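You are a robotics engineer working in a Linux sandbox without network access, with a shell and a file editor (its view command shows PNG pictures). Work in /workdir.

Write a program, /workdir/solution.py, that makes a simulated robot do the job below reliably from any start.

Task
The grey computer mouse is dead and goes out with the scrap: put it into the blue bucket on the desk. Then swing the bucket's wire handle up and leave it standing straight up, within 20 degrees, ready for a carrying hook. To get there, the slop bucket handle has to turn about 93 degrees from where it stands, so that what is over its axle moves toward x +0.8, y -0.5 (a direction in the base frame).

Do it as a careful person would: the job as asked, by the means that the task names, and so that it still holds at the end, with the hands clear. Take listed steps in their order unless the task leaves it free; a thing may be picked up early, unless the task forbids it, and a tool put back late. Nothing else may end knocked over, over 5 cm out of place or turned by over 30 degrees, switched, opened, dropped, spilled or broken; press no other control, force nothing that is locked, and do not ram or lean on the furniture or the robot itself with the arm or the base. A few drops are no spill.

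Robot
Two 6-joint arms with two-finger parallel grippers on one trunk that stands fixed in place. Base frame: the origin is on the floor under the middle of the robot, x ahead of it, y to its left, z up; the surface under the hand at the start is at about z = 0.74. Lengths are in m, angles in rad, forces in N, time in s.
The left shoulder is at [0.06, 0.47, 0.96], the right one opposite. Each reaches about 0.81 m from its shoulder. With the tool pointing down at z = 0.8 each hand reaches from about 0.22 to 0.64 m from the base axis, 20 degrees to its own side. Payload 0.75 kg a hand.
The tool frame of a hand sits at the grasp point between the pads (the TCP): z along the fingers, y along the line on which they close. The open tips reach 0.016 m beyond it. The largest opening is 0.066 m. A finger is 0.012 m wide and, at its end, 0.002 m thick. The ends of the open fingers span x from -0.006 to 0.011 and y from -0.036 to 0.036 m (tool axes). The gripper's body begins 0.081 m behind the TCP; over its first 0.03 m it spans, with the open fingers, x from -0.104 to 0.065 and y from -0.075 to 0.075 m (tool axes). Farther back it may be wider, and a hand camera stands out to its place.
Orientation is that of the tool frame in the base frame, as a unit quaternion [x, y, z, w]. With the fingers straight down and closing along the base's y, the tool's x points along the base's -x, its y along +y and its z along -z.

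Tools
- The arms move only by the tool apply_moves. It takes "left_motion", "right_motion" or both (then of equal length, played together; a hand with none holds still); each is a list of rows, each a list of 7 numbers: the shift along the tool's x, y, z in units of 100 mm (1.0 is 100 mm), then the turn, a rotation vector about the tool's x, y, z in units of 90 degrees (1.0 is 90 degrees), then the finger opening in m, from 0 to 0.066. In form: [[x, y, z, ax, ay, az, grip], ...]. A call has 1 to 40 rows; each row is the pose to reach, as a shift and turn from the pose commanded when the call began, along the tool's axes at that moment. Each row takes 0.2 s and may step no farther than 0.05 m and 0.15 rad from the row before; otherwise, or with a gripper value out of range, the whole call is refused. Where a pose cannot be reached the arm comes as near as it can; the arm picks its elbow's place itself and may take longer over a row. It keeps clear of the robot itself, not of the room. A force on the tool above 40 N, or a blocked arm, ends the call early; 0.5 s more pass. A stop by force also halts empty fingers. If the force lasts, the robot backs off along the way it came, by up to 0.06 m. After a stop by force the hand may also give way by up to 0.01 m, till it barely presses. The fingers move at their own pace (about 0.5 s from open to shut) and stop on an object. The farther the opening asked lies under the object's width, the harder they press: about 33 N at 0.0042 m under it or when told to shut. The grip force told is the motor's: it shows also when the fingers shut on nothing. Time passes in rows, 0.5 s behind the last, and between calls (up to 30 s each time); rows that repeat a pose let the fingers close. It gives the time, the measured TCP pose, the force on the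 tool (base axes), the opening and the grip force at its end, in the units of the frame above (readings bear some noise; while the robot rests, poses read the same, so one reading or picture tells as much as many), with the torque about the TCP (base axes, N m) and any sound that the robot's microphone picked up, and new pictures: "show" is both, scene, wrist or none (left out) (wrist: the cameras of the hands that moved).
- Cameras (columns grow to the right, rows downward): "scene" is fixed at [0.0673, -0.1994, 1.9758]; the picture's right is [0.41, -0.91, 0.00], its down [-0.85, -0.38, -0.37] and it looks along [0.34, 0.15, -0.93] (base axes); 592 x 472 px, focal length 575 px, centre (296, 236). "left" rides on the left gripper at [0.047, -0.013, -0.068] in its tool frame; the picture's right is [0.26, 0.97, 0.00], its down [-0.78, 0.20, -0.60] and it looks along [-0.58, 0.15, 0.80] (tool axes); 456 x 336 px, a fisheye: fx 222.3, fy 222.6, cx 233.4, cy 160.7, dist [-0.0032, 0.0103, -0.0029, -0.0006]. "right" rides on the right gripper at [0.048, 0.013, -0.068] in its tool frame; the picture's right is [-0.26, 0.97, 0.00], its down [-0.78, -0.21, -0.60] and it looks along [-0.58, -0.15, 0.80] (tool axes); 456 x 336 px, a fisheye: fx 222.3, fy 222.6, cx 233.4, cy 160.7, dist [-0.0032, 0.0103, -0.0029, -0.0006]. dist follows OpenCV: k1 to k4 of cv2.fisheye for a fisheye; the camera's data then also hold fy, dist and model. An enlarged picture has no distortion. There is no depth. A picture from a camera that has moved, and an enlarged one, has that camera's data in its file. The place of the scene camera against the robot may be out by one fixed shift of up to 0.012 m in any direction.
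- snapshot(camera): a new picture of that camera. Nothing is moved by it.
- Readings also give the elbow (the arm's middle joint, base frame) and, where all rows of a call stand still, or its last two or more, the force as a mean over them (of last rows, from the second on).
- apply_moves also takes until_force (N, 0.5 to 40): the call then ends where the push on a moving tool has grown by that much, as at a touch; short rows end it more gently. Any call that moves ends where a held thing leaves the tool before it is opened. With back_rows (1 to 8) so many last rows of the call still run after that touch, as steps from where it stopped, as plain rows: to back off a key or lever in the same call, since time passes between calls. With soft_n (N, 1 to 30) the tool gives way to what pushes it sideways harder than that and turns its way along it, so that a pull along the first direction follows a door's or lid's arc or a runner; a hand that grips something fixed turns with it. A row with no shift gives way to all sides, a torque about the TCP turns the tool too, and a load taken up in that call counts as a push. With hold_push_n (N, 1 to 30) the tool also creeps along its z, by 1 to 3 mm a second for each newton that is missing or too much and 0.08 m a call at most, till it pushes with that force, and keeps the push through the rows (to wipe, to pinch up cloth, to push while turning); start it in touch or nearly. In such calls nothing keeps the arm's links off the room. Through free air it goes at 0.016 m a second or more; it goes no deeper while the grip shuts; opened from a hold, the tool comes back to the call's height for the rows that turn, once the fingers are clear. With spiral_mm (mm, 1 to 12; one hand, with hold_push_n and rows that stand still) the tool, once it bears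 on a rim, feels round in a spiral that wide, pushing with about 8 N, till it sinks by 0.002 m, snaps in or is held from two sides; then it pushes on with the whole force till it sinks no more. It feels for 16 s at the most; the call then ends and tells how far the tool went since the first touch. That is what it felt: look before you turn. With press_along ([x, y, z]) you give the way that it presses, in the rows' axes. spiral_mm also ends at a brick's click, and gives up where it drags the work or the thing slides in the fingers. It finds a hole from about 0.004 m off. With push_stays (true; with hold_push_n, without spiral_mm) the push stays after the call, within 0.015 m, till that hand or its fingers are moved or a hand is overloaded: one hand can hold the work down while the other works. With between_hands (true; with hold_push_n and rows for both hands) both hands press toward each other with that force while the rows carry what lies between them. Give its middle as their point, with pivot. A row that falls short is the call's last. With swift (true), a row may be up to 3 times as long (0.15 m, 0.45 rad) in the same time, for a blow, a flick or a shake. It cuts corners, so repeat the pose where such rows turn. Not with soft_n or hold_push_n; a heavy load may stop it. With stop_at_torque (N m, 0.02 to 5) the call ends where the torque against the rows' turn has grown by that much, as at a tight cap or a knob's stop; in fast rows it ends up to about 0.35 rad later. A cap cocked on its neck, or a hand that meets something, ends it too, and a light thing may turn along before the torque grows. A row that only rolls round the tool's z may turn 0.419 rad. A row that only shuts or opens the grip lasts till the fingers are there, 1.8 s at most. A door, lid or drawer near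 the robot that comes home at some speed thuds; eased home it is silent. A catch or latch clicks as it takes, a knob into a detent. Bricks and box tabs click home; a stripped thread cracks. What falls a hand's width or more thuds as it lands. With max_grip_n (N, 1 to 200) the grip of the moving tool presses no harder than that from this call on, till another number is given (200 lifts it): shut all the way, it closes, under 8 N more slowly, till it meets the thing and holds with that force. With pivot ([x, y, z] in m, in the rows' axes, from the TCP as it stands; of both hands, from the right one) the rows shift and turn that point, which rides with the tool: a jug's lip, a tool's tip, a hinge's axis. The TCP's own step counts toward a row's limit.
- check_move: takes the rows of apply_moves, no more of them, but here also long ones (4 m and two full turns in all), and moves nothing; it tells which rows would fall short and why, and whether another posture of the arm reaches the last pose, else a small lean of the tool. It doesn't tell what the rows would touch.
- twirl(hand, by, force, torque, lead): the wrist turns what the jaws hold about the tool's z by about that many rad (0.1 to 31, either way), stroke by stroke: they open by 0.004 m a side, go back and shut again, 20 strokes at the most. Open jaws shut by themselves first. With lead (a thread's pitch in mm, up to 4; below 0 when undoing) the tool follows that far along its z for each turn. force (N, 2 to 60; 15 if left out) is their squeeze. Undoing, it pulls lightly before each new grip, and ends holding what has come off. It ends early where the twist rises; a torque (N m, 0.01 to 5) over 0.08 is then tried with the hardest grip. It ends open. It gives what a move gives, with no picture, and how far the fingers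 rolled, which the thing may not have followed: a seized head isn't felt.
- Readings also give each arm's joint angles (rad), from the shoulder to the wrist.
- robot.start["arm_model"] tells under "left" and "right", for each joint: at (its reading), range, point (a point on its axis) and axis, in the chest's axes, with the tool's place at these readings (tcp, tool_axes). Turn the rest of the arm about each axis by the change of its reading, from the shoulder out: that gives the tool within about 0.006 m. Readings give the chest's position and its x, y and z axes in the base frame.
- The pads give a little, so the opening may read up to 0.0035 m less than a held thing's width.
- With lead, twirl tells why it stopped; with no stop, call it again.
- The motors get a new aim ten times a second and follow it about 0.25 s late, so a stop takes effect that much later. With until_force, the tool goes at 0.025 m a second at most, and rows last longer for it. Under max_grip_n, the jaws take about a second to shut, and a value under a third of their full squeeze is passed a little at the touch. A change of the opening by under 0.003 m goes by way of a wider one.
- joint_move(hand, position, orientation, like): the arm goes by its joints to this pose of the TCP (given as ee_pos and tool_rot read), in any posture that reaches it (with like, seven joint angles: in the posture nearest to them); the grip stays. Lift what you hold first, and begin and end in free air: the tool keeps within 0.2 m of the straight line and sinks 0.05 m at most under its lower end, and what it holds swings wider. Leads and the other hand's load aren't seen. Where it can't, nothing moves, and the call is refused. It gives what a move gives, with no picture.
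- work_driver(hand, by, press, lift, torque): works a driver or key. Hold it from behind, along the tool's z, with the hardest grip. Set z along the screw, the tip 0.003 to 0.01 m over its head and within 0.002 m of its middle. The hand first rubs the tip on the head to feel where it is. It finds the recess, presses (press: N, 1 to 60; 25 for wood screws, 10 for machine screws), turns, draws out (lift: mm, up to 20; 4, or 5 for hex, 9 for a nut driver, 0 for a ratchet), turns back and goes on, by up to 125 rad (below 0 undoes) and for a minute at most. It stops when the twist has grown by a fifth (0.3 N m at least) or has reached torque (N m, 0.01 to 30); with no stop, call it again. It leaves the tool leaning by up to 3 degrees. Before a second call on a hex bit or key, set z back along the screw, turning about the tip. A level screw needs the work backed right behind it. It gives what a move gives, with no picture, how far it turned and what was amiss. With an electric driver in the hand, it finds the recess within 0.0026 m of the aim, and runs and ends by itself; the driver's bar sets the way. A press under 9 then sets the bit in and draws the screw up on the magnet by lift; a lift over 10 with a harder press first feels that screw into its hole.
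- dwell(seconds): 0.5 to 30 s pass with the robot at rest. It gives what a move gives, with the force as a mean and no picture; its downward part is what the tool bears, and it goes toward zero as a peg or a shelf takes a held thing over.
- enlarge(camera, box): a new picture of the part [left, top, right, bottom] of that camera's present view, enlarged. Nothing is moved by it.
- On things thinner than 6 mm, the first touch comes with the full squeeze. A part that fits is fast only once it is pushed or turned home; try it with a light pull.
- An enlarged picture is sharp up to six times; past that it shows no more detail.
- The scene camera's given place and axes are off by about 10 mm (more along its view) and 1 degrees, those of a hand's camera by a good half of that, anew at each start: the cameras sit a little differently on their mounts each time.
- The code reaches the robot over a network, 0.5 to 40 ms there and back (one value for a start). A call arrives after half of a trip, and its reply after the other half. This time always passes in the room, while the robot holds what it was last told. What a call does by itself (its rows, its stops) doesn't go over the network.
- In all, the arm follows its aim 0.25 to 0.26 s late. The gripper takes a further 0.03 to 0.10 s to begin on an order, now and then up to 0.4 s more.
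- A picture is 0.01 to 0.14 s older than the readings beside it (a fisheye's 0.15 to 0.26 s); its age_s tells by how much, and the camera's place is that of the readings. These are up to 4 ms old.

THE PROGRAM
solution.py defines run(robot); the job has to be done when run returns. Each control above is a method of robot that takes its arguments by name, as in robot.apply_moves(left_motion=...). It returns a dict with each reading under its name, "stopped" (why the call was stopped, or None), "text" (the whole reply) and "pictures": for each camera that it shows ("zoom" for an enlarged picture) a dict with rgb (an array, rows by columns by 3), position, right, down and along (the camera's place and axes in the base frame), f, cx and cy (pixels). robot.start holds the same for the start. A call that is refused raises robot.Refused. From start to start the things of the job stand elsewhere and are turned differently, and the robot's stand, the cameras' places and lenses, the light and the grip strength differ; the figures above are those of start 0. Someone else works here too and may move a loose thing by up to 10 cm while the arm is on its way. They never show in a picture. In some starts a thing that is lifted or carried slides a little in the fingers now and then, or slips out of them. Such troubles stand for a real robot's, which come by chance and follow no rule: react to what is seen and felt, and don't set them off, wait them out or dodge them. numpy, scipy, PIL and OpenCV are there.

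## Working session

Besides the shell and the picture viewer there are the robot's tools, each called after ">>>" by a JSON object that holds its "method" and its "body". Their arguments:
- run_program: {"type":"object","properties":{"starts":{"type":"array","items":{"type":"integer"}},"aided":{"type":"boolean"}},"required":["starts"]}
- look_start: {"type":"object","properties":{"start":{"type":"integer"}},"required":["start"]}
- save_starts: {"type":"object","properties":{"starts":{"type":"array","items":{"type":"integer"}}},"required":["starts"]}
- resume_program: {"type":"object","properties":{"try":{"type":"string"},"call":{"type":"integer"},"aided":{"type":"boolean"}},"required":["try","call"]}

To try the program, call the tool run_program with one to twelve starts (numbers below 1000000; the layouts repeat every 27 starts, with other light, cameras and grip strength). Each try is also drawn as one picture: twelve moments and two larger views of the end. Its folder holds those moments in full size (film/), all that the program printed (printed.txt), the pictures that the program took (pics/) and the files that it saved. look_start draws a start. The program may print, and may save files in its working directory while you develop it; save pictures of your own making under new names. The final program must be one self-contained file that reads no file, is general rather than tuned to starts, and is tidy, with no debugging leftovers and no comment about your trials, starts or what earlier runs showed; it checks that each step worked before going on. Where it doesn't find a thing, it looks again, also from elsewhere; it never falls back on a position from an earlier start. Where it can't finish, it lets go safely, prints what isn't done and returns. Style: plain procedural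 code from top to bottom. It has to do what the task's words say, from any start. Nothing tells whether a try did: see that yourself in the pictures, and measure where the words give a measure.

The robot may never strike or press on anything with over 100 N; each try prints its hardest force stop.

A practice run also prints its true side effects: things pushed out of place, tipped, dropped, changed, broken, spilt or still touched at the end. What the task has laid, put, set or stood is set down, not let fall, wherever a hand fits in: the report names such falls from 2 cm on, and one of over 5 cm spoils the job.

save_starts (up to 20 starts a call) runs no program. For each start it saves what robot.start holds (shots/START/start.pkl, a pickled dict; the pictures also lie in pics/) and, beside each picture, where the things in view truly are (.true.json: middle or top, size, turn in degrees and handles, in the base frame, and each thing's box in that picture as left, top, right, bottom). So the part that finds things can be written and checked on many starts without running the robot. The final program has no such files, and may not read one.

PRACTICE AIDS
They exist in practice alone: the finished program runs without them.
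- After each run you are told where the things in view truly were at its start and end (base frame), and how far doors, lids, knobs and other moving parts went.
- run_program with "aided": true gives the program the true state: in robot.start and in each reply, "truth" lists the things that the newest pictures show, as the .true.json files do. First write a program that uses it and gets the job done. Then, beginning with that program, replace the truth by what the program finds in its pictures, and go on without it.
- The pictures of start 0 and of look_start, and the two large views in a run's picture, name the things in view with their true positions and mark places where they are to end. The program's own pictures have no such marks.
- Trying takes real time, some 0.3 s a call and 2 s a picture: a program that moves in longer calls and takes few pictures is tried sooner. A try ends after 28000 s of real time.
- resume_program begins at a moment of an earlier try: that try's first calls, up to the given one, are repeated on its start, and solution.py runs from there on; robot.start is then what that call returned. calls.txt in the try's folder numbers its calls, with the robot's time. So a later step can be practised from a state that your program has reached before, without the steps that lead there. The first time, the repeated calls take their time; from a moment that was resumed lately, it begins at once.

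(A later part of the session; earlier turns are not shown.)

>>> {"method": "run_program", "body": {"starts": [260,261,262,263,264,265,266]}}

```text
start 260: the program ran to its end; ended at 302 s after 215 calls; force stops 0; side effects: none; picture: runs/039_start260/film.png
truly, at the start (base frame, m): grey mouse middle [0.541, -0.402, 0.762], turned -118.0 degrees; slop bucket middle [0.474, 0.104, 0.872], turned -64.0 degrees; slop bucket handle middle [0.354, 0.047, 0.978], turned to 93.0 degrees (shut 93.0, open -93.0); grey headphones middle [0.52, -0.685, 1.121], turned -90.0 degrees; computer music button middle [0.376, 0.469, 0.788], slid to -0.0 (shut 0.0, open 0.003); computer backup button middle [0.376, 0.511, 0.788], slid to -0.0 (shut 0.0, open 0.003); computer write button middle [0.376, 0.553, 0.788], slid to -0.0 (shut 0.0, open 0.003); computer power button middle [0.376, 0.595, 0.788], slid to -0.0 (shut 0.0, open 0.003); blue memory card middle [0.21, 0.41, 0.759], turned -90.0 degrees; computer middle [0.45, 0.51, 0.785], turned -90.0 degrees; memory card rack middle [0.25, 0.41, 0.747], turned -90.0 degrees
truly, at the end (base frame, m): grey mouse middle [0.503, 0.109, 0.763], turned 116.0 degrees; slop bucket middle [0.475, 0.104, 0.872], turned -64.0 degrees; slop bucket handle middle [0.471, 0.102, 1.118], turned to 1.7 degrees (shut 93.0, open -93.0); grey headphones middle [0.52, -0.685, 1.121], turned -90.0 degrees; computer write button middle [0.376, 0.553, 0.788], slid to -0.0 (shut 0.0, open 0.003); computer power button middle [0.376, 0.595, 0.788], slid to -0.0 (shut 0.0, open 0.003); computer backup button middle [0.376, 0.511, 0.788], slid to -0.0 (shut 0.0, open 0.003); computer music button middle [0.376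, 0.469, 0.788], slid to -0.0 (shut 0.0, open 0.003); mouse mat middle [0.474, -0.3, 0.741], turned 180.0 degrees; memory card rack middle [0.25, 0.41, 0.747], turned -90.0 degrees; computer middle [0.45, 0.51, 0.785], turned -90.0 degrees
truly, parts that move: slop bucket handle turns from 93 (shut) to -93 (open) degrees: 93 at the start, 1.7 to 93 on the way, 1.7 at the end; computer music button slides from 0 (shut) to 3 (open) mm: -0 at the start, -0 to -0 on the way, -0 at the end; computer backup button slides from 0 (shut) to 3 (open) mm: -0 at the start, -0 to -0 on the way, -0 at the end; computer write button slides from 0 (shut) to 3 (open) mm: -0 at the start, -0 to -0 on the way, -0 at the end; computer power button slides from 0 (shut) to 3 (open) mm: -0 at the start, -0 to -0 on the way, -0 at the end; curved monitor power switch turns from 0 (shut) to 24 (open) degrees: 24 at the start, 24 to 24 on the way, 24 at the end
The mouse has slipped from the fingers.
The mouse has slipped from the fingers.
The mouse lies in the bucket and the handle stands upright.

start 261: the program ran to its end; ended at 202 s after 133 calls; force stops 0; side effects: none; picture: runs/039_start261/film.png
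truly, at the start (base frame, m): grey mouse middle [0.553, -0.402, 0.762], turned -118.0 degrees; slop bucket middle [0.46, 0.085, 0.872], turned -24.0 degrees; slop bucket handle middle [0.407, -0.037, 0.978], turned to 93.0 degrees (shut 93.0, open -93.0); grey headphones middle [0.52, -0.685, 1.121], turned -90.0 degrees; computer music button middle [0.376, 0.469, 0.788], slid to -0.0 (shut 0.0, open 0.003); computer backup button middle [0.376, 0.511, 0.788], slid to -0.0 (shut 0.0, open 0.003); computer write button middle [0.376, 0.553, 0.788], slid to -0.0 (shut 0.0, open 0.003); computer power button middle [0.376, 0.595, 0.788], slid to -0.0 (shut 0.0, open 0.003); white memory card middle [0.29, 0.41, 0.759], turned -90.0 degrees; green memory card middle [0.27, 0.41, 0.759], turned -90.0 degrees; black memory card middle [0.25, 0.41, 0.759], turned -90.0 degrees; red memory card middle [0.23, 0.41, 0.759], turned -90.0 degrees; blue memory card middle [0.21, 0.41, 0.759], turned -90.0 degrees; computer middle [0.45, 0.51, 0.785], turned -90.0 degrees; memory card rack middle [0.25, 0.41, 0.747], turned -90.0 degrees
truly, at the end (base frame, m): grey mouse middle [0.483, 0.098, 0.763], turned 140.0 degrees; slop bucket middle [0.461, 0.085, 0.872], turned -23.0 degrees; slop bucket handle middle [0.459, 0.081, 1.118], turned to 1.8 degrees (shut 93.0, open -93.0); grey headphones middle [0.52, -0.685, 1.121], turned -90.0 degrees; computer write button middle [0.376, 0.553, 0.788], slid to -0.0 (shut 0.0, open 0.003); computer power button middle [0.376, 0.595, 0.788], slid to -0.0 (shut 0.0, open 0.003); computer backup button middle [0.376, 0.511, 0.788], slid to -0.0 (shut 0.0, open 0.003); computer music button middle [0.376, 0.469, 0.788], slid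 to -0.0 (shut 0.0, open 0.003); blue memory card middle [0.21, 0.41, 0.759], turned -90.0 degrees; red memory card middle [0.23, 0.41, 0.759], turned -90.0 degrees; black memory card middle [0.25, 0.41, 0.759], turned -90.0 degrees; green memory card middle [0.27, 0.41, 0.759], turned -90.0 degrees; white memory card middle [0.29, 0.41, 0.759], turned -90.0 degrees; memory card rack middle [0.25, 0.41, 0.747], turned -90.0 degrees; mouse mat middle [0.486, -0.3, 0.741], turned 180.0 degrees; computer middle [0.45, 0.51, 0.785], turned -90.0 degrees
truly, parts that move: slop bucket handle turns from 93 (shut) to -93 (open) degrees: 93 at the start, 1.8 to 93 on the way, 1.8 at the end; computer music button slides from 0 (shut) to 3 (open) mm: -0 at the start, -0 to -0 on the way, -0 at the end; computer backup button slides from 0 (shut) to 3 (open) mm: -0 at the start, -0 to -0 on the way, -0 at the end; computer write button slides from 0 (shut) to 3 (open) mm: -0 at the start, -0 to -0 on the way, -0 at the end; computer power button slides from 0 (shut) to 3 (open) mm: -0 at the start, -0 to -0 on the way, -0 at the end; microphone turns from 0 (shut) to 80 (open) degrees: 0 at the start, 0 to 0 on the way, 0 at the end; curved monitor power switch turns from 0 (shut) to 24 (open) degrees: 24 at the start, 24 to 24 on the way, 24 at the end
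The mouse lies in the bucket and the handle stands upright.

start 262: the program ran to its end; ended at 189 s after 137 calls; force stops 0; side effects: none; picture: runs/039_start262/film.png
truly, at the start (base frame, m): grey mouse middle [0.51, -0.33, 0.762], turned -118.0 degrees; slop bucket middle [0.419, 0.119, 0.872], turned -166.0 degrees; slop bucket handle middle [0.387, 0.248, 0.978], turned to 93.0 degrees (shut 93.0, open -93.0); grey headphones middle [0.52, -0.585, 1.121], turned -90.0 degrees; computer music button middle [0.376, 0.569, 0.788], slid to -0.0 (shut 0.0, open 0.003); computer backup button middle [0.376, 0.611, 0.788], slid to -0.0 (shut 0.0, open 0.003); blue memory card middle [0.21, 0.51, 0.759], turned -90.0 degrees; memory card rack middle [0.25, 0.51, 0.747], turned -90.0 degrees; computer write button middle [0.376, 0.653, 0.788], slid to -0.0 (shut 0.0, open 0.003); computer middle [0.45, 0.61, 0.785], turned -90.0 degrees
truly, at the end (base frame, m): grey mouse middle [0.449, 0.115, 0.763], turned 99.0 degrees; slop bucket middle [0.42, 0.118, 0.872], turned -166.0 degrees; slop bucket handle middle [0.42, 0.117, 1.118], turned to -0.6 degrees (shut 93.0, open -93.0); grey headphones middle [0.52, -0.585, 1.121], turned -90.0 degrees; computer music button middle [0.376, 0.569, 0.788], slid to -0.0 (shut 0.0, open 0.003); computer backup button middle [0.376, 0.611, 0.788], slid to -0.0 (shut 0.0, open 0.003); memory card rack middle [0.25, 0.51, 0.747], turned -90.0 degrees; mouse mat middle [0.443, -0.228, 0.741], turned 180.0 degrees; computer middle [0.45, 0.61, 0.785], turned -90.0 degrees
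truly, parts that move: slop bucket handle turns from 93 (shut) to -93 (open) degrees: 93 at the start, -0.6 to 93 on the way, -0.6 at the end; computer music button slides from 0 (shut) to 3 (open) mm: -0 at the start, -0 to -0 on the way, -0 at the end; computer backup button slides from 0 (shut) to 3 (open) mm: -0 at the start, -0 to -0 on the way, -0 at the end; computer write button slides from 0 (shut) to 3 (open) mm: -0 at the start, -0 to -0 on the way, -0 at the end; microphone turns from 0 (shut) to 80 (open) degrees: 0 at the start, 0 to 0 on the way, 0 at the end
The mouse lies in the bucket and the handle stands upright.

start 263: the program ran to its end; ended at 199 s after 134 calls; force stops 0; side effects: none; picture: runs/039_start263/film.png
truly, at the start (base frame, m): grey mouse middle [0.48, -0.302, 0.762], turned -118.0 degrees; slop bucket middle [0.465, 0.134, 0.872], turned -18.0 degrees; slop bucket handle middle [0.424, 0.008, 0.978], turned to 93.0 degrees (shut 93.0, open -93.0); grey headphones middle [0.52, -0.585, 1.121], turned -90.0 degrees; computer music button middle [0.376, 0.569, 0.788], slid to -0.0 (shut 0.0, open 0.003); white memory card middle [0.29, 0.51, 0.759], turned -90.0 degrees; inkjet scanner output flap middle [0.573, -0.402, 1.446], turned to -0.0 degrees (shut 0.0, open 62.0); computer backup button middle [0.376, 0.611, 0.788], slid to -0.0 (shut 0.0, open 0.003); black memory card middle [0.25, 0.51, 0.759], turned -90.0 degrees; red memory card middle [0.23, 0.51, 0.759], turned -90.0 degrees; blue memory card middle [0.21, 0.51, 0.759], turned -90.0 degrees; memory card rack middle [0.25, 0.51, 0.747], turned -90.0 degrees; computer write button middle [0.376, 0.653, 0.788], slid to -0.0 (shut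 0.0, open 0.003); computer middle [0.45, 0.61, 0.785], turned -90.0 degrees
truly, at the end (base frame, m): grey mouse middle [0.495, 0.152, 0.763], turned 120.0 degrees; slop bucket middle [0.466, 0.135, 0.872], turned -18.0 degrees; slop bucket handle middle [0.465, 0.13, 1.118], turned to 1.9 degrees (shut 93.0, open -93.0); grey headphones middle [0.52, -0.585, 1.121], turned -90.0 degrees; blue memory card middle [0.21, 0.51, 0.759], turned -90.0 degrees; red memory card middle [0.23, 0.51, 0.759], turned -90.0 degrees; black memory card middle [0.25, 0.51, 0.759], turned -90.0 degrees; green memory card middle [0.27, 0.51, 0.759], turned -90.0 degrees; white memory card middle [0.29, 0.51, 0.759], turned -90.0 degrees; memory card rack middle [0.25, 0.51, 0.747], turned -90.0 degrees; mouse mat middle [0.413, -0.2, 0.741], turned 180.0 degrees; remote control pod middle [0.635, -0.525, 0.848], turned -110.0 degrees; computer middle [0.45, 0.61, 0.785], turned -90.0 degrees
truly, parts that move: slop bucket handle turns from 93 (shut) to -93 (open) degrees: 93 at the start, 1.9 to 93 on the way, 1.9 at the end; computer music button slides from 0 (shut) to 3 (open) mm: -0 at the start, -0 to -0 on the way, -0 at the end; inkjet scanner output flap turns from 0 (shut) to 62 (open) degrees: -0 at the start, -0 to -0 on the way, -0 at the end; computer backup button slides from 0 (shut) to 3 (open) mm: -0 at the start, -0 to -0 on the way, -0 at the end; computer write button slides from 0 (shut) to 3 (open) mm: -0 at the start, -0 to -0 on the way, -0 at the end; curved monitor power switch turns from 0 (shut) to 24 (open) degrees: 24 at the start, 24 to 24 on the way, 24 at the end
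The mouse lies in the bucket and the handle stands upright.

start 264: the program ran to its end; ended at 193 s after 133 calls; force stops 0; side effects: none; picture: runs/039_start264/film.png
truly, at the start (base frame, m): grey mouse middle [0.553, -0.352, 0.762], turned -118.0 degrees; slop bucket middle [0.438, 0.107, 0.872], turned -134.0 degrees; slop bucket handle middle [0.342, 0.199, 0.978], turned to 93.0 degrees (shut 93.0, open -93.0); grey headphones middle [0.52, -0.635, 1.121], turned -90.0 degrees; computer music button middle [0.376, 0.519, 0.788], slid to -0.0 (shut 0.0, open 0.003); computer backup button middle [0.376, 0.561, 0.788], slid to -0.0 (shut 0.0, open 0.003); computer write button middle [0.376, 0.603, 0.788], slid to -0.0 (shut 0.0, open 0.003); blue memory card middle [0.21, 0.46, 0.759], turned -90.0 degrees; memory card rack middle [0.25, 0.46, 0.747], turned -90.0 degrees; computer middle [0.45, 0.56, 0.785], turned -90.0 degrees
truly, at the end (base frame, m): grey mouse middle [0.472, 0.1, 0.763], turned 96.0 degrees; slop bucket middle [0.441, 0.106, 0.872], turned -134.0 degrees; slop bucket handle middle [0.44, 0.107, 1.118], turned to 0.5 degrees (shut 93.0, open -93.0); grey headphones middle [0.52, -0.635, 1.121], turned -90.0 degrees; computer backup button middle [0.376, 0.561, 0.788], slid to -0.0 (shut 0.0, open 0.003); computer music button middle [0.376, 0.519, 0.788], slid to -0.0 (shut 0.0, open 0.003); computer write button middle [0.376, 0.603, 0.788], slid to -0.0 (shut 0.0, open 0.003); black memory card middle [0.25, 0.46, 0.759], turned -90.0 degrees; green memory card middle [0.27, 0.46, 0.759], turned -90.0 degrees; memory card rack middle [0.25, 0.46, 0.747], turned -90.0 degrees; computer middle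 [0.45, 0.56, 0.785], turned -90.0 degrees; mouse mat middle [0.486, -0.25, 0.741], turned 180.0 degrees
truly, parts that move: slop bucket handle turns from 93 (shut) to -93 (open) degrees: 93 at the start, 0.5 to 93 on the way, 0.5 at the end; computer music button slides from 0 (shut) to 3 (open) mm: -0 at the start, -0 to -0 on the way, -0 at the end; computer backup button slides from 0 (shut) to 3 (open) mm: -0 at the start, -0 to -0 on the way, -0 at the end; computer write button slides from 0 (shut) to 3 (open) mm: -0 at the start, -0 to -0 on the way, -0 at the end; curved monitor power switch turns from 0 (shut) to 24 (open) degrees: 24 at the start, 24 to 24 on the way, 24 at the end; microphone turns from 0 (shut) to 80 (open) degrees: 0 at the start, 0 to 0 on the way, 0 at the end
The mouse lies in the bucket and the handle stands upright.

start 265: the program ran to its end; ended at 195 s after 137 calls; force stops 0; side effects: none; picture: runs/039_start265/film.png
truly, at the start (base frame, m): grey mouse middle [0.484, -0.402, 0.762], turned -118.0 degrees; slop bucket middle [0.444, 0.073, 0.872], turned 133.0 degrees; slop bucket handle middle [0.541, 0.163, 0.978], turned to 93.0 degrees (shut 93.0, open -93.0); grey headphones middle [0.52, -0.685, 1.121], turned -90.0 degrees; computer music button middle [0.376, 0.469, 0.788], slid to -0.0 (shut 0.0, open 0.003); computer backup button middle [0.376, 0.511, 0.788], slid to -0.0 (shut 0.0, open 0.003); computer write button middle [0.376, 0.553, 0.788], slid to -0.0 (shut 0.0, open 0.003); computer power button middle [0.376, 0.595, 0.788], slid to -0.0 (shut 0.0, open 0.003); black memory card middle [0.25, 0.41, 0.759], turned -90.0 degrees; red memory card middle [0.23, 0.41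, 0.759], turned -90.0 degrees; blue memory card middle [0.21, 0.41, 0.759], turned -90.0 degrees; computer middle [0.45, 0.51, 0.785], turned -90.0 degrees; memory card rack middle [0.25, 0.41, 0.747], turned -90.0 degrees
truly, at the end (base frame, m): grey mouse middle [0.475, 0.063, 0.763], turned 85.0 degrees; slop bucket middle [0.444, 0.072, 0.872], turned 132.0 degrees; slop bucket handle middle [0.446, 0.074, 1.118], turned to 1.4 degrees (shut 93.0, open -93.0); grey headphones middle [0.52, -0.685, 1.121], turned -90.0 degrees; mouse mat middle [0.417, -0.3, 0.741], turned 180.0 degrees; red memory card middle [0.23, 0.41, 0.759], turned -90.0 degrees; blue memory card middle [0.21, 0.41, 0.759], turned -90.0 degrees; black memory card middle [0.25, 0.41, 0.759], turned -90.0 degrees; microphone middle [0.396, -0.72, 1.338], turned to 0.0 degrees (shut 0.0, open 80.0); memory card rack middle [0.25, 0.41, 0.747], turned -90.0 degrees; computer middle [0.45, 0.51, 0.785], turned -90.0 degrees
truly, parts that move: slop bucket handle turns from 93 (shut) to -93 (open) degrees: 93 at the start, 1.4 to 93 on the way, 1.4 at the end; computer music button slides from 0 (shut) to 3 (open) mm: -0 at the start, -0 to -0 on the way, -0 at the end; computer backup button slides from 0 (shut) to 3 (open) mm: -0 at the start, -0 to -0 on the way, -0 at the end; computer write button slides from 0 (shut) to 3 (open) mm: -0 at the start, -0 to -0 on the way, -0 at the end; computer power button slides from 0 (shut) to 3 (open) mm: -0 at the start, -0 to -0 on the way, -0 at the end; microphone turns from 0 (shut) to 80 (open) degrees: 0 at the start, 0 to 0 on the way, 0 at the end
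The mouse lies in the bucket and the handle stands upright.

start 266: the program ran to its end; ended at 192 s after 130 calls; force stops 0; side effects: none; picture: runs/039_start266/film.png
truly, at the start (base frame, m): grey mouse middle [0.51, -0.377, 0.762], turned -118.0 degrees; slop bucket middle [0.477, 0.099, 0.872], turned -136.0 degrees; slop bucket handle middle [0.385, 0.194, 0.978], turned to 93.0 degrees (shut 93.0, open -93.0); grey headphones middle [0.52, -0.635, 1.121], turned -90.0 degrees; microphone middle [0.396, -0.67, 1.338], turned to 0.0 degrees (shut 0.0, open 80.0); computer music button middle [0.376, 0.519, 0.788], slid to -0.0 (shut 0.0, open 0.003); computer backup button middle [0.376, 0.561, 0.788], slid to -0.0 (shut 0.0, open 0.003); white memory card middle [0.29, 0.46, 0.759], turned -90.0 degrees; computer write button middle [0.376, 0.603, 0.788], slid to -0.0 (shut 0.0, open 0.003); green memory card middle [0.27, 0.46, 0.759], turned -90.0 degrees; black memory card middle [0.25, 0.46, 0.759], turned -90.0 degrees; red memory card middle [0.23, 0.46, 0.759], turned -90.0 degrees; blue memory card middle [0.21, 0.46, 0.759], turned -90.0 degrees; memory card rack middle [0.25, 0.46, 0.747], turned -90.0 degrees; computer middle [0.45, 0.56, 0.785], turned -90.0 degrees
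truly, at the end (base frame, m): grey mouse middle [0.503, 0.097, 0.763], turned 139.0 degrees; slop bucket middle [0.478, 0.096, 0.872], turned -135.0 degrees; slop bucket handle middle [0.476, 0.098, 1.118], turned to 0.9 degrees (shut 93.0, open -93.0); grey headphones middle [0.52, -0.635, 1.121], turned -90.0 degrees; computer backup button middle [0.376, 0.561, 0.788], slid to -0.0 (shut 0.0, open 0.003); computer music button middle [0.376, 0.519, 0.788], slid to -0.0 (shut 0.0, open 0.003); computer write button middle [0.376, 0.603, 0.788], slid to -0.0 (shut 0.0, open 0.003); blue memory card middle [0.21, 0.46, 0.759], turned -90.0 degrees; red memory card middle [0.23, 0.46, 0.759], turned -90.0 degrees; black memory card middle [0.25, 0.46, 0.759], turned -90.0 degrees; microphone middle [0.396, -0.67, 1.338], turned to 0.0 degrees (shut 0.0, open 80.0); green memory card middle [0.27, 0.46, 0.759], turned -90.0 degrees; computer power button middle [0.376, 0.645, 0.788], slid to -0.0 (shut 0.0, open 0.003); white memory card middle [0.29, 0.46, 0.759], turned -90.0 degrees; memory card rack middle [0.25, 0.46, 0.747], turned -90.0 degrees; mouse mat middle [0.443, -0.275, 0.741], turned 180.0 degrees
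truly, parts that move: slop bucket handle turns from 93 (shut) to -93 (open) degrees: 93 at the start, 0.9 to 93 on the way, 0.9 at the end; microphone turns from 0 (shut) to 80 (open) degrees: 0 at the start, 0 to 0 on the way, 0 at the end; computer music button slides from 0 (shut) to 3 (open) mm: -0 at the start, -0 to -0 on the way, -0 at the end; computer backup button slides from 0 (shut) to 3 (open) mm: -0 at the start, -0 to -0 on the way, -0 at the end; computer write button slides from 0 (shut) to 3 (open) mm: -0 at the start, -0 to -0 on the way, -0 at the end; computer power button slides from 0 (shut) to 3 (open) mm: -0 at the start, -0 to -0 on the way, -0 at the end
The mouse lies in the bucket and the handle stands upright.
```

View /workdir/runs/038_start252/film.png

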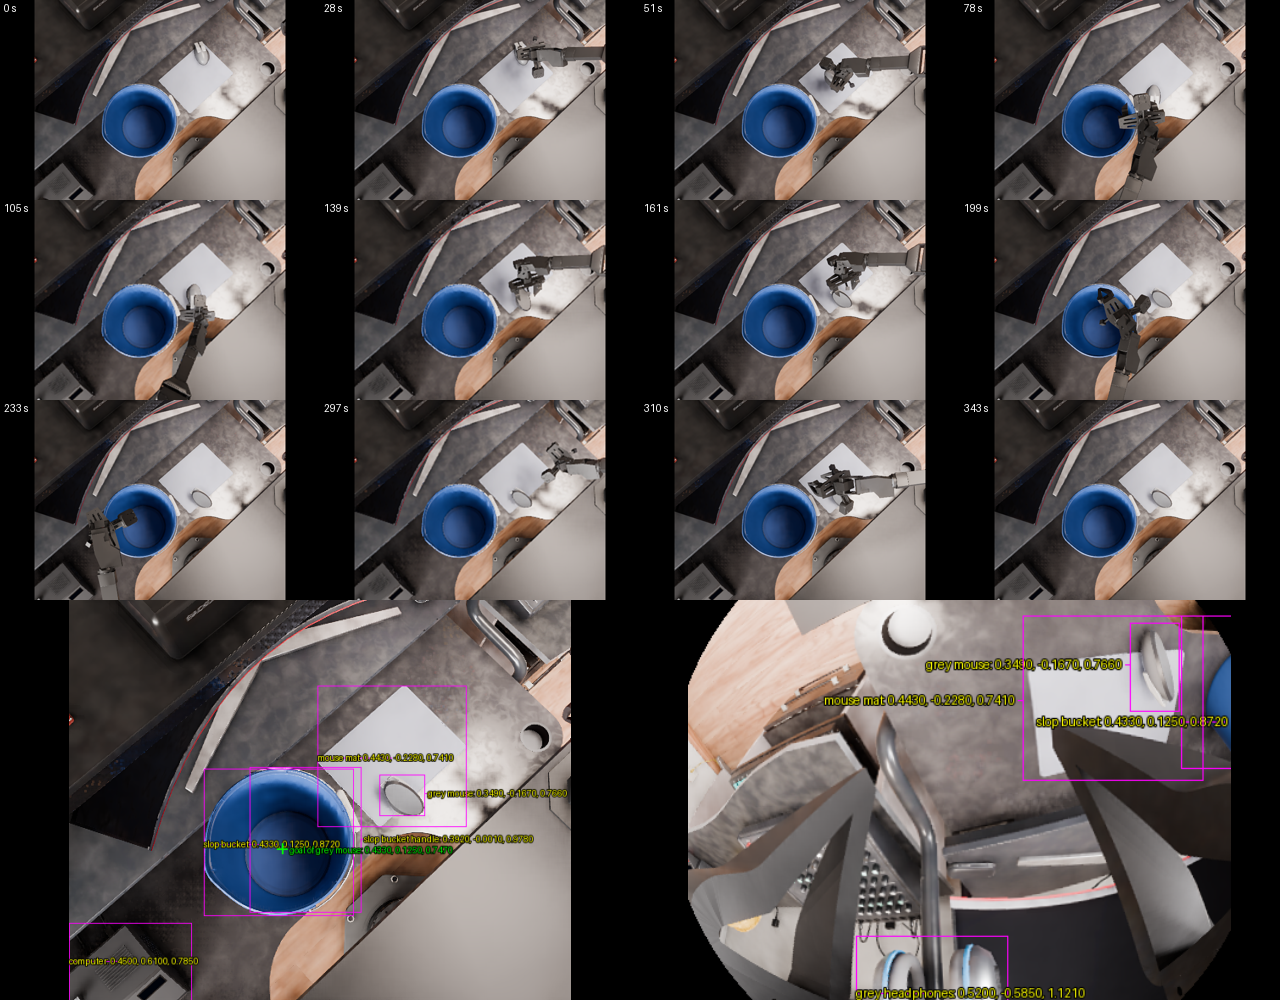

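```bash
cd /workdir; ls runs/038_start252/pics | grep png | tr '\n' ' '; echo; cut -c1-140 runs/038_start252/calls.txt | sed -n 15,95p | tr '\n' ';'; ls dev
```

```text
000_left.png 000_right.png 000_scene.png 002_scene.png 004_scene.png 009_zoom.png 011_zoom.png 013_zoom.png 016_zoom.png 018_zoom.png 022_scene.png 024_zoom.png 026_right.png 028_right.png 032_right.png 035_right.png 042_scene.png 049_right.png 055_scene.png 058_scene.png 061_scene.png 064_scene.png 067_scene.png 070_scene.png 072_zoom.png 074_left.png 076_left.png 080_left.png 084_left.png 089_left.png 092_scene.png 095_left.png 099_scene.png 102_scene.png 106_zoom.png 108_zoom.png 110_zoom.png 114_scene.png 116_zoom.png 118_right.png 120_right.png 123_right.png 129_right.png 133_scene.png 136_zoom.png 138_zoom.png 141_zoom.png 143_zoom.png 145_zoom.png 147_zoom.png 150_zoom.png 152_zoom.png 156_scene.png 159_scene.png 162_scene.png 165_scene.png 168_left.png 172_scene.png 175_scene.png 178_scene.png 181_left.png 184_scene.png 189_right.png 194_scene.png 197_left.png 202_right.png 205_right.png 209_right.png 212_scene.png 215_scene.png 218_right.png 221_scene.png 225_left.png 
15 18.6 s dwell;16 18.6 s enlarge;17 27.1 s apply_moves;18 28.1 s dwell;19 28.1 s snapshot;20 29.3 s dwell;21 29.3 s enlarge;22 30.4 s dwell;23 30.4 s snapshot;24 32.8 s dwell;25 32.8 s snapshot;26 35.3 s apply_moves;27 36.3 s dwell;28 36.4 s snapshot;29 38.5 s apply_moves;30 39.5 s dwell;31 39.5 s snapshot;32 41.5 s apply_moves;33 43.3 s apply_moves;34 49.5 s apply_moves;35 50.5 s dwell;36 50.5 s snapshot;37 54.1 s apply_moves;38 56.0 s apply_moves;39 57.5 s apply_moves;40 59.9 s apply_moves;41 60.9 s dwell;42 60.9 s snapshot;43 66.0 s apply_moves;44 70.3 s apply_moves;45 71.3 s dwell;46 71.3 s snapshot;47 73.6 s apply_moves;48 74.6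 s dwell;49 74.7 s snapshot;50 77.0 s apply_moves;51 78.0 s dwell;52 78.0 s snapshot;53 80.3 s apply_moves;54 81.3 s dwell;55 81.4 s snapshot;56 84.1 s apply_moves;57 85.1 s dwell;58 85.1 s snapshot;59 87.1 s apply_moves;60 88.1 s dwell;61 88.1 s snapshot;62 89.4 s dwell;63 89.4 s enlarge;64 90.5 s dwell;65 90.5 s snapshot;66 93.1 s dwell;67 93.1 s snapshot;68 95.9 s apply_moves;69 96.9 s dwell;70 96.9 s snapshot;71 99.3 s apply_moves;72 100.3 s dwell;73 100.3 s snapshot;74 102.2 s apply_moves;75 104.0 s apply_moves;76 105.0 s dwell;77 105.0 s snapshot;78 108.7 s apply_moves;79 109.7 s dwell;80 109.7 s snapshot;81 112.2 s apply_moves;82 113.2 s dwell;83 113.2 s snapshot;84 115.4 s apply_moves;85 116.5 s dwell;86 116.5 s snapshot;87 119.0 s apply_moves;88 120.0 s dwell;89 120.0 s snapshot;90 126.7 s apply_moves;91 127.8 s dwell;92 127.8 s enlarge;93 129.4 s dwell;94 129.4 s enlarge;95 132.6 s dwell;# notes
ba.py
ba2.py
base.py
bk.py
build.sh
cal.pkl
calib.py
ed.py
errfit.py
feas.py
feas2.py
gr.py
gridv.py
handleset.pkl
lg.py
m1.png
m2.png
mkcal.py
mkh.py
mkset.py
mont.py
mouseset.pkl
mv.py
o2.py
ortho.py
p1.py
p2.py
p3.py
p4.py
p5.py
p6.py
p7.py
p8.py
p9.py
parts
parts_v1
parts_v2
parts_v3
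parts_v4
parts_v5
parts_v6
parts_v7
parts_v8
seat.py
sm.sh
solution_v7.py
solution_v8.py
spy.py
summ.py
t1.py
t10.py
t11.py
t12.py
t13.py
t14.py
t15.py
t16.py
t17.py
t18.py
t19.py
t2.py
t20.py
t21.py
t3.py
t4.py
t4p.py
t5.py
t6.py
t7.py
t8.py
t9.py
truecams.pkl
tune_bucket.py
tune_finger.py
tune_mouse.py
v245.png
vt.py
x_drag.py
x_mic.py
```

```bash
cd /workdir && python - <<'E'
from PIL import Image, ImageDraw
n=['089_left','092_scene','095_left','108_zoom','110_zoom','116_zoom','120_right','123_right','129_right','136_zoom','138_zoom','218_right']
w,h=456,380
o=Image.new('RGB',(4*w,3*h))
for i,k in enumerate(n):
    m=Image.open(f'runs/038_start252/pics/{k}.png').convert('RGB'); m.thumbnail((w,h))
    ImageDraw.Draw(m).text((5,5),k,fill=(255,255,0))
    o.paste(m,((i%4)*w,(i//4)*h))
o.save('dev/v252.png')
E
```

```text
(no output)
```

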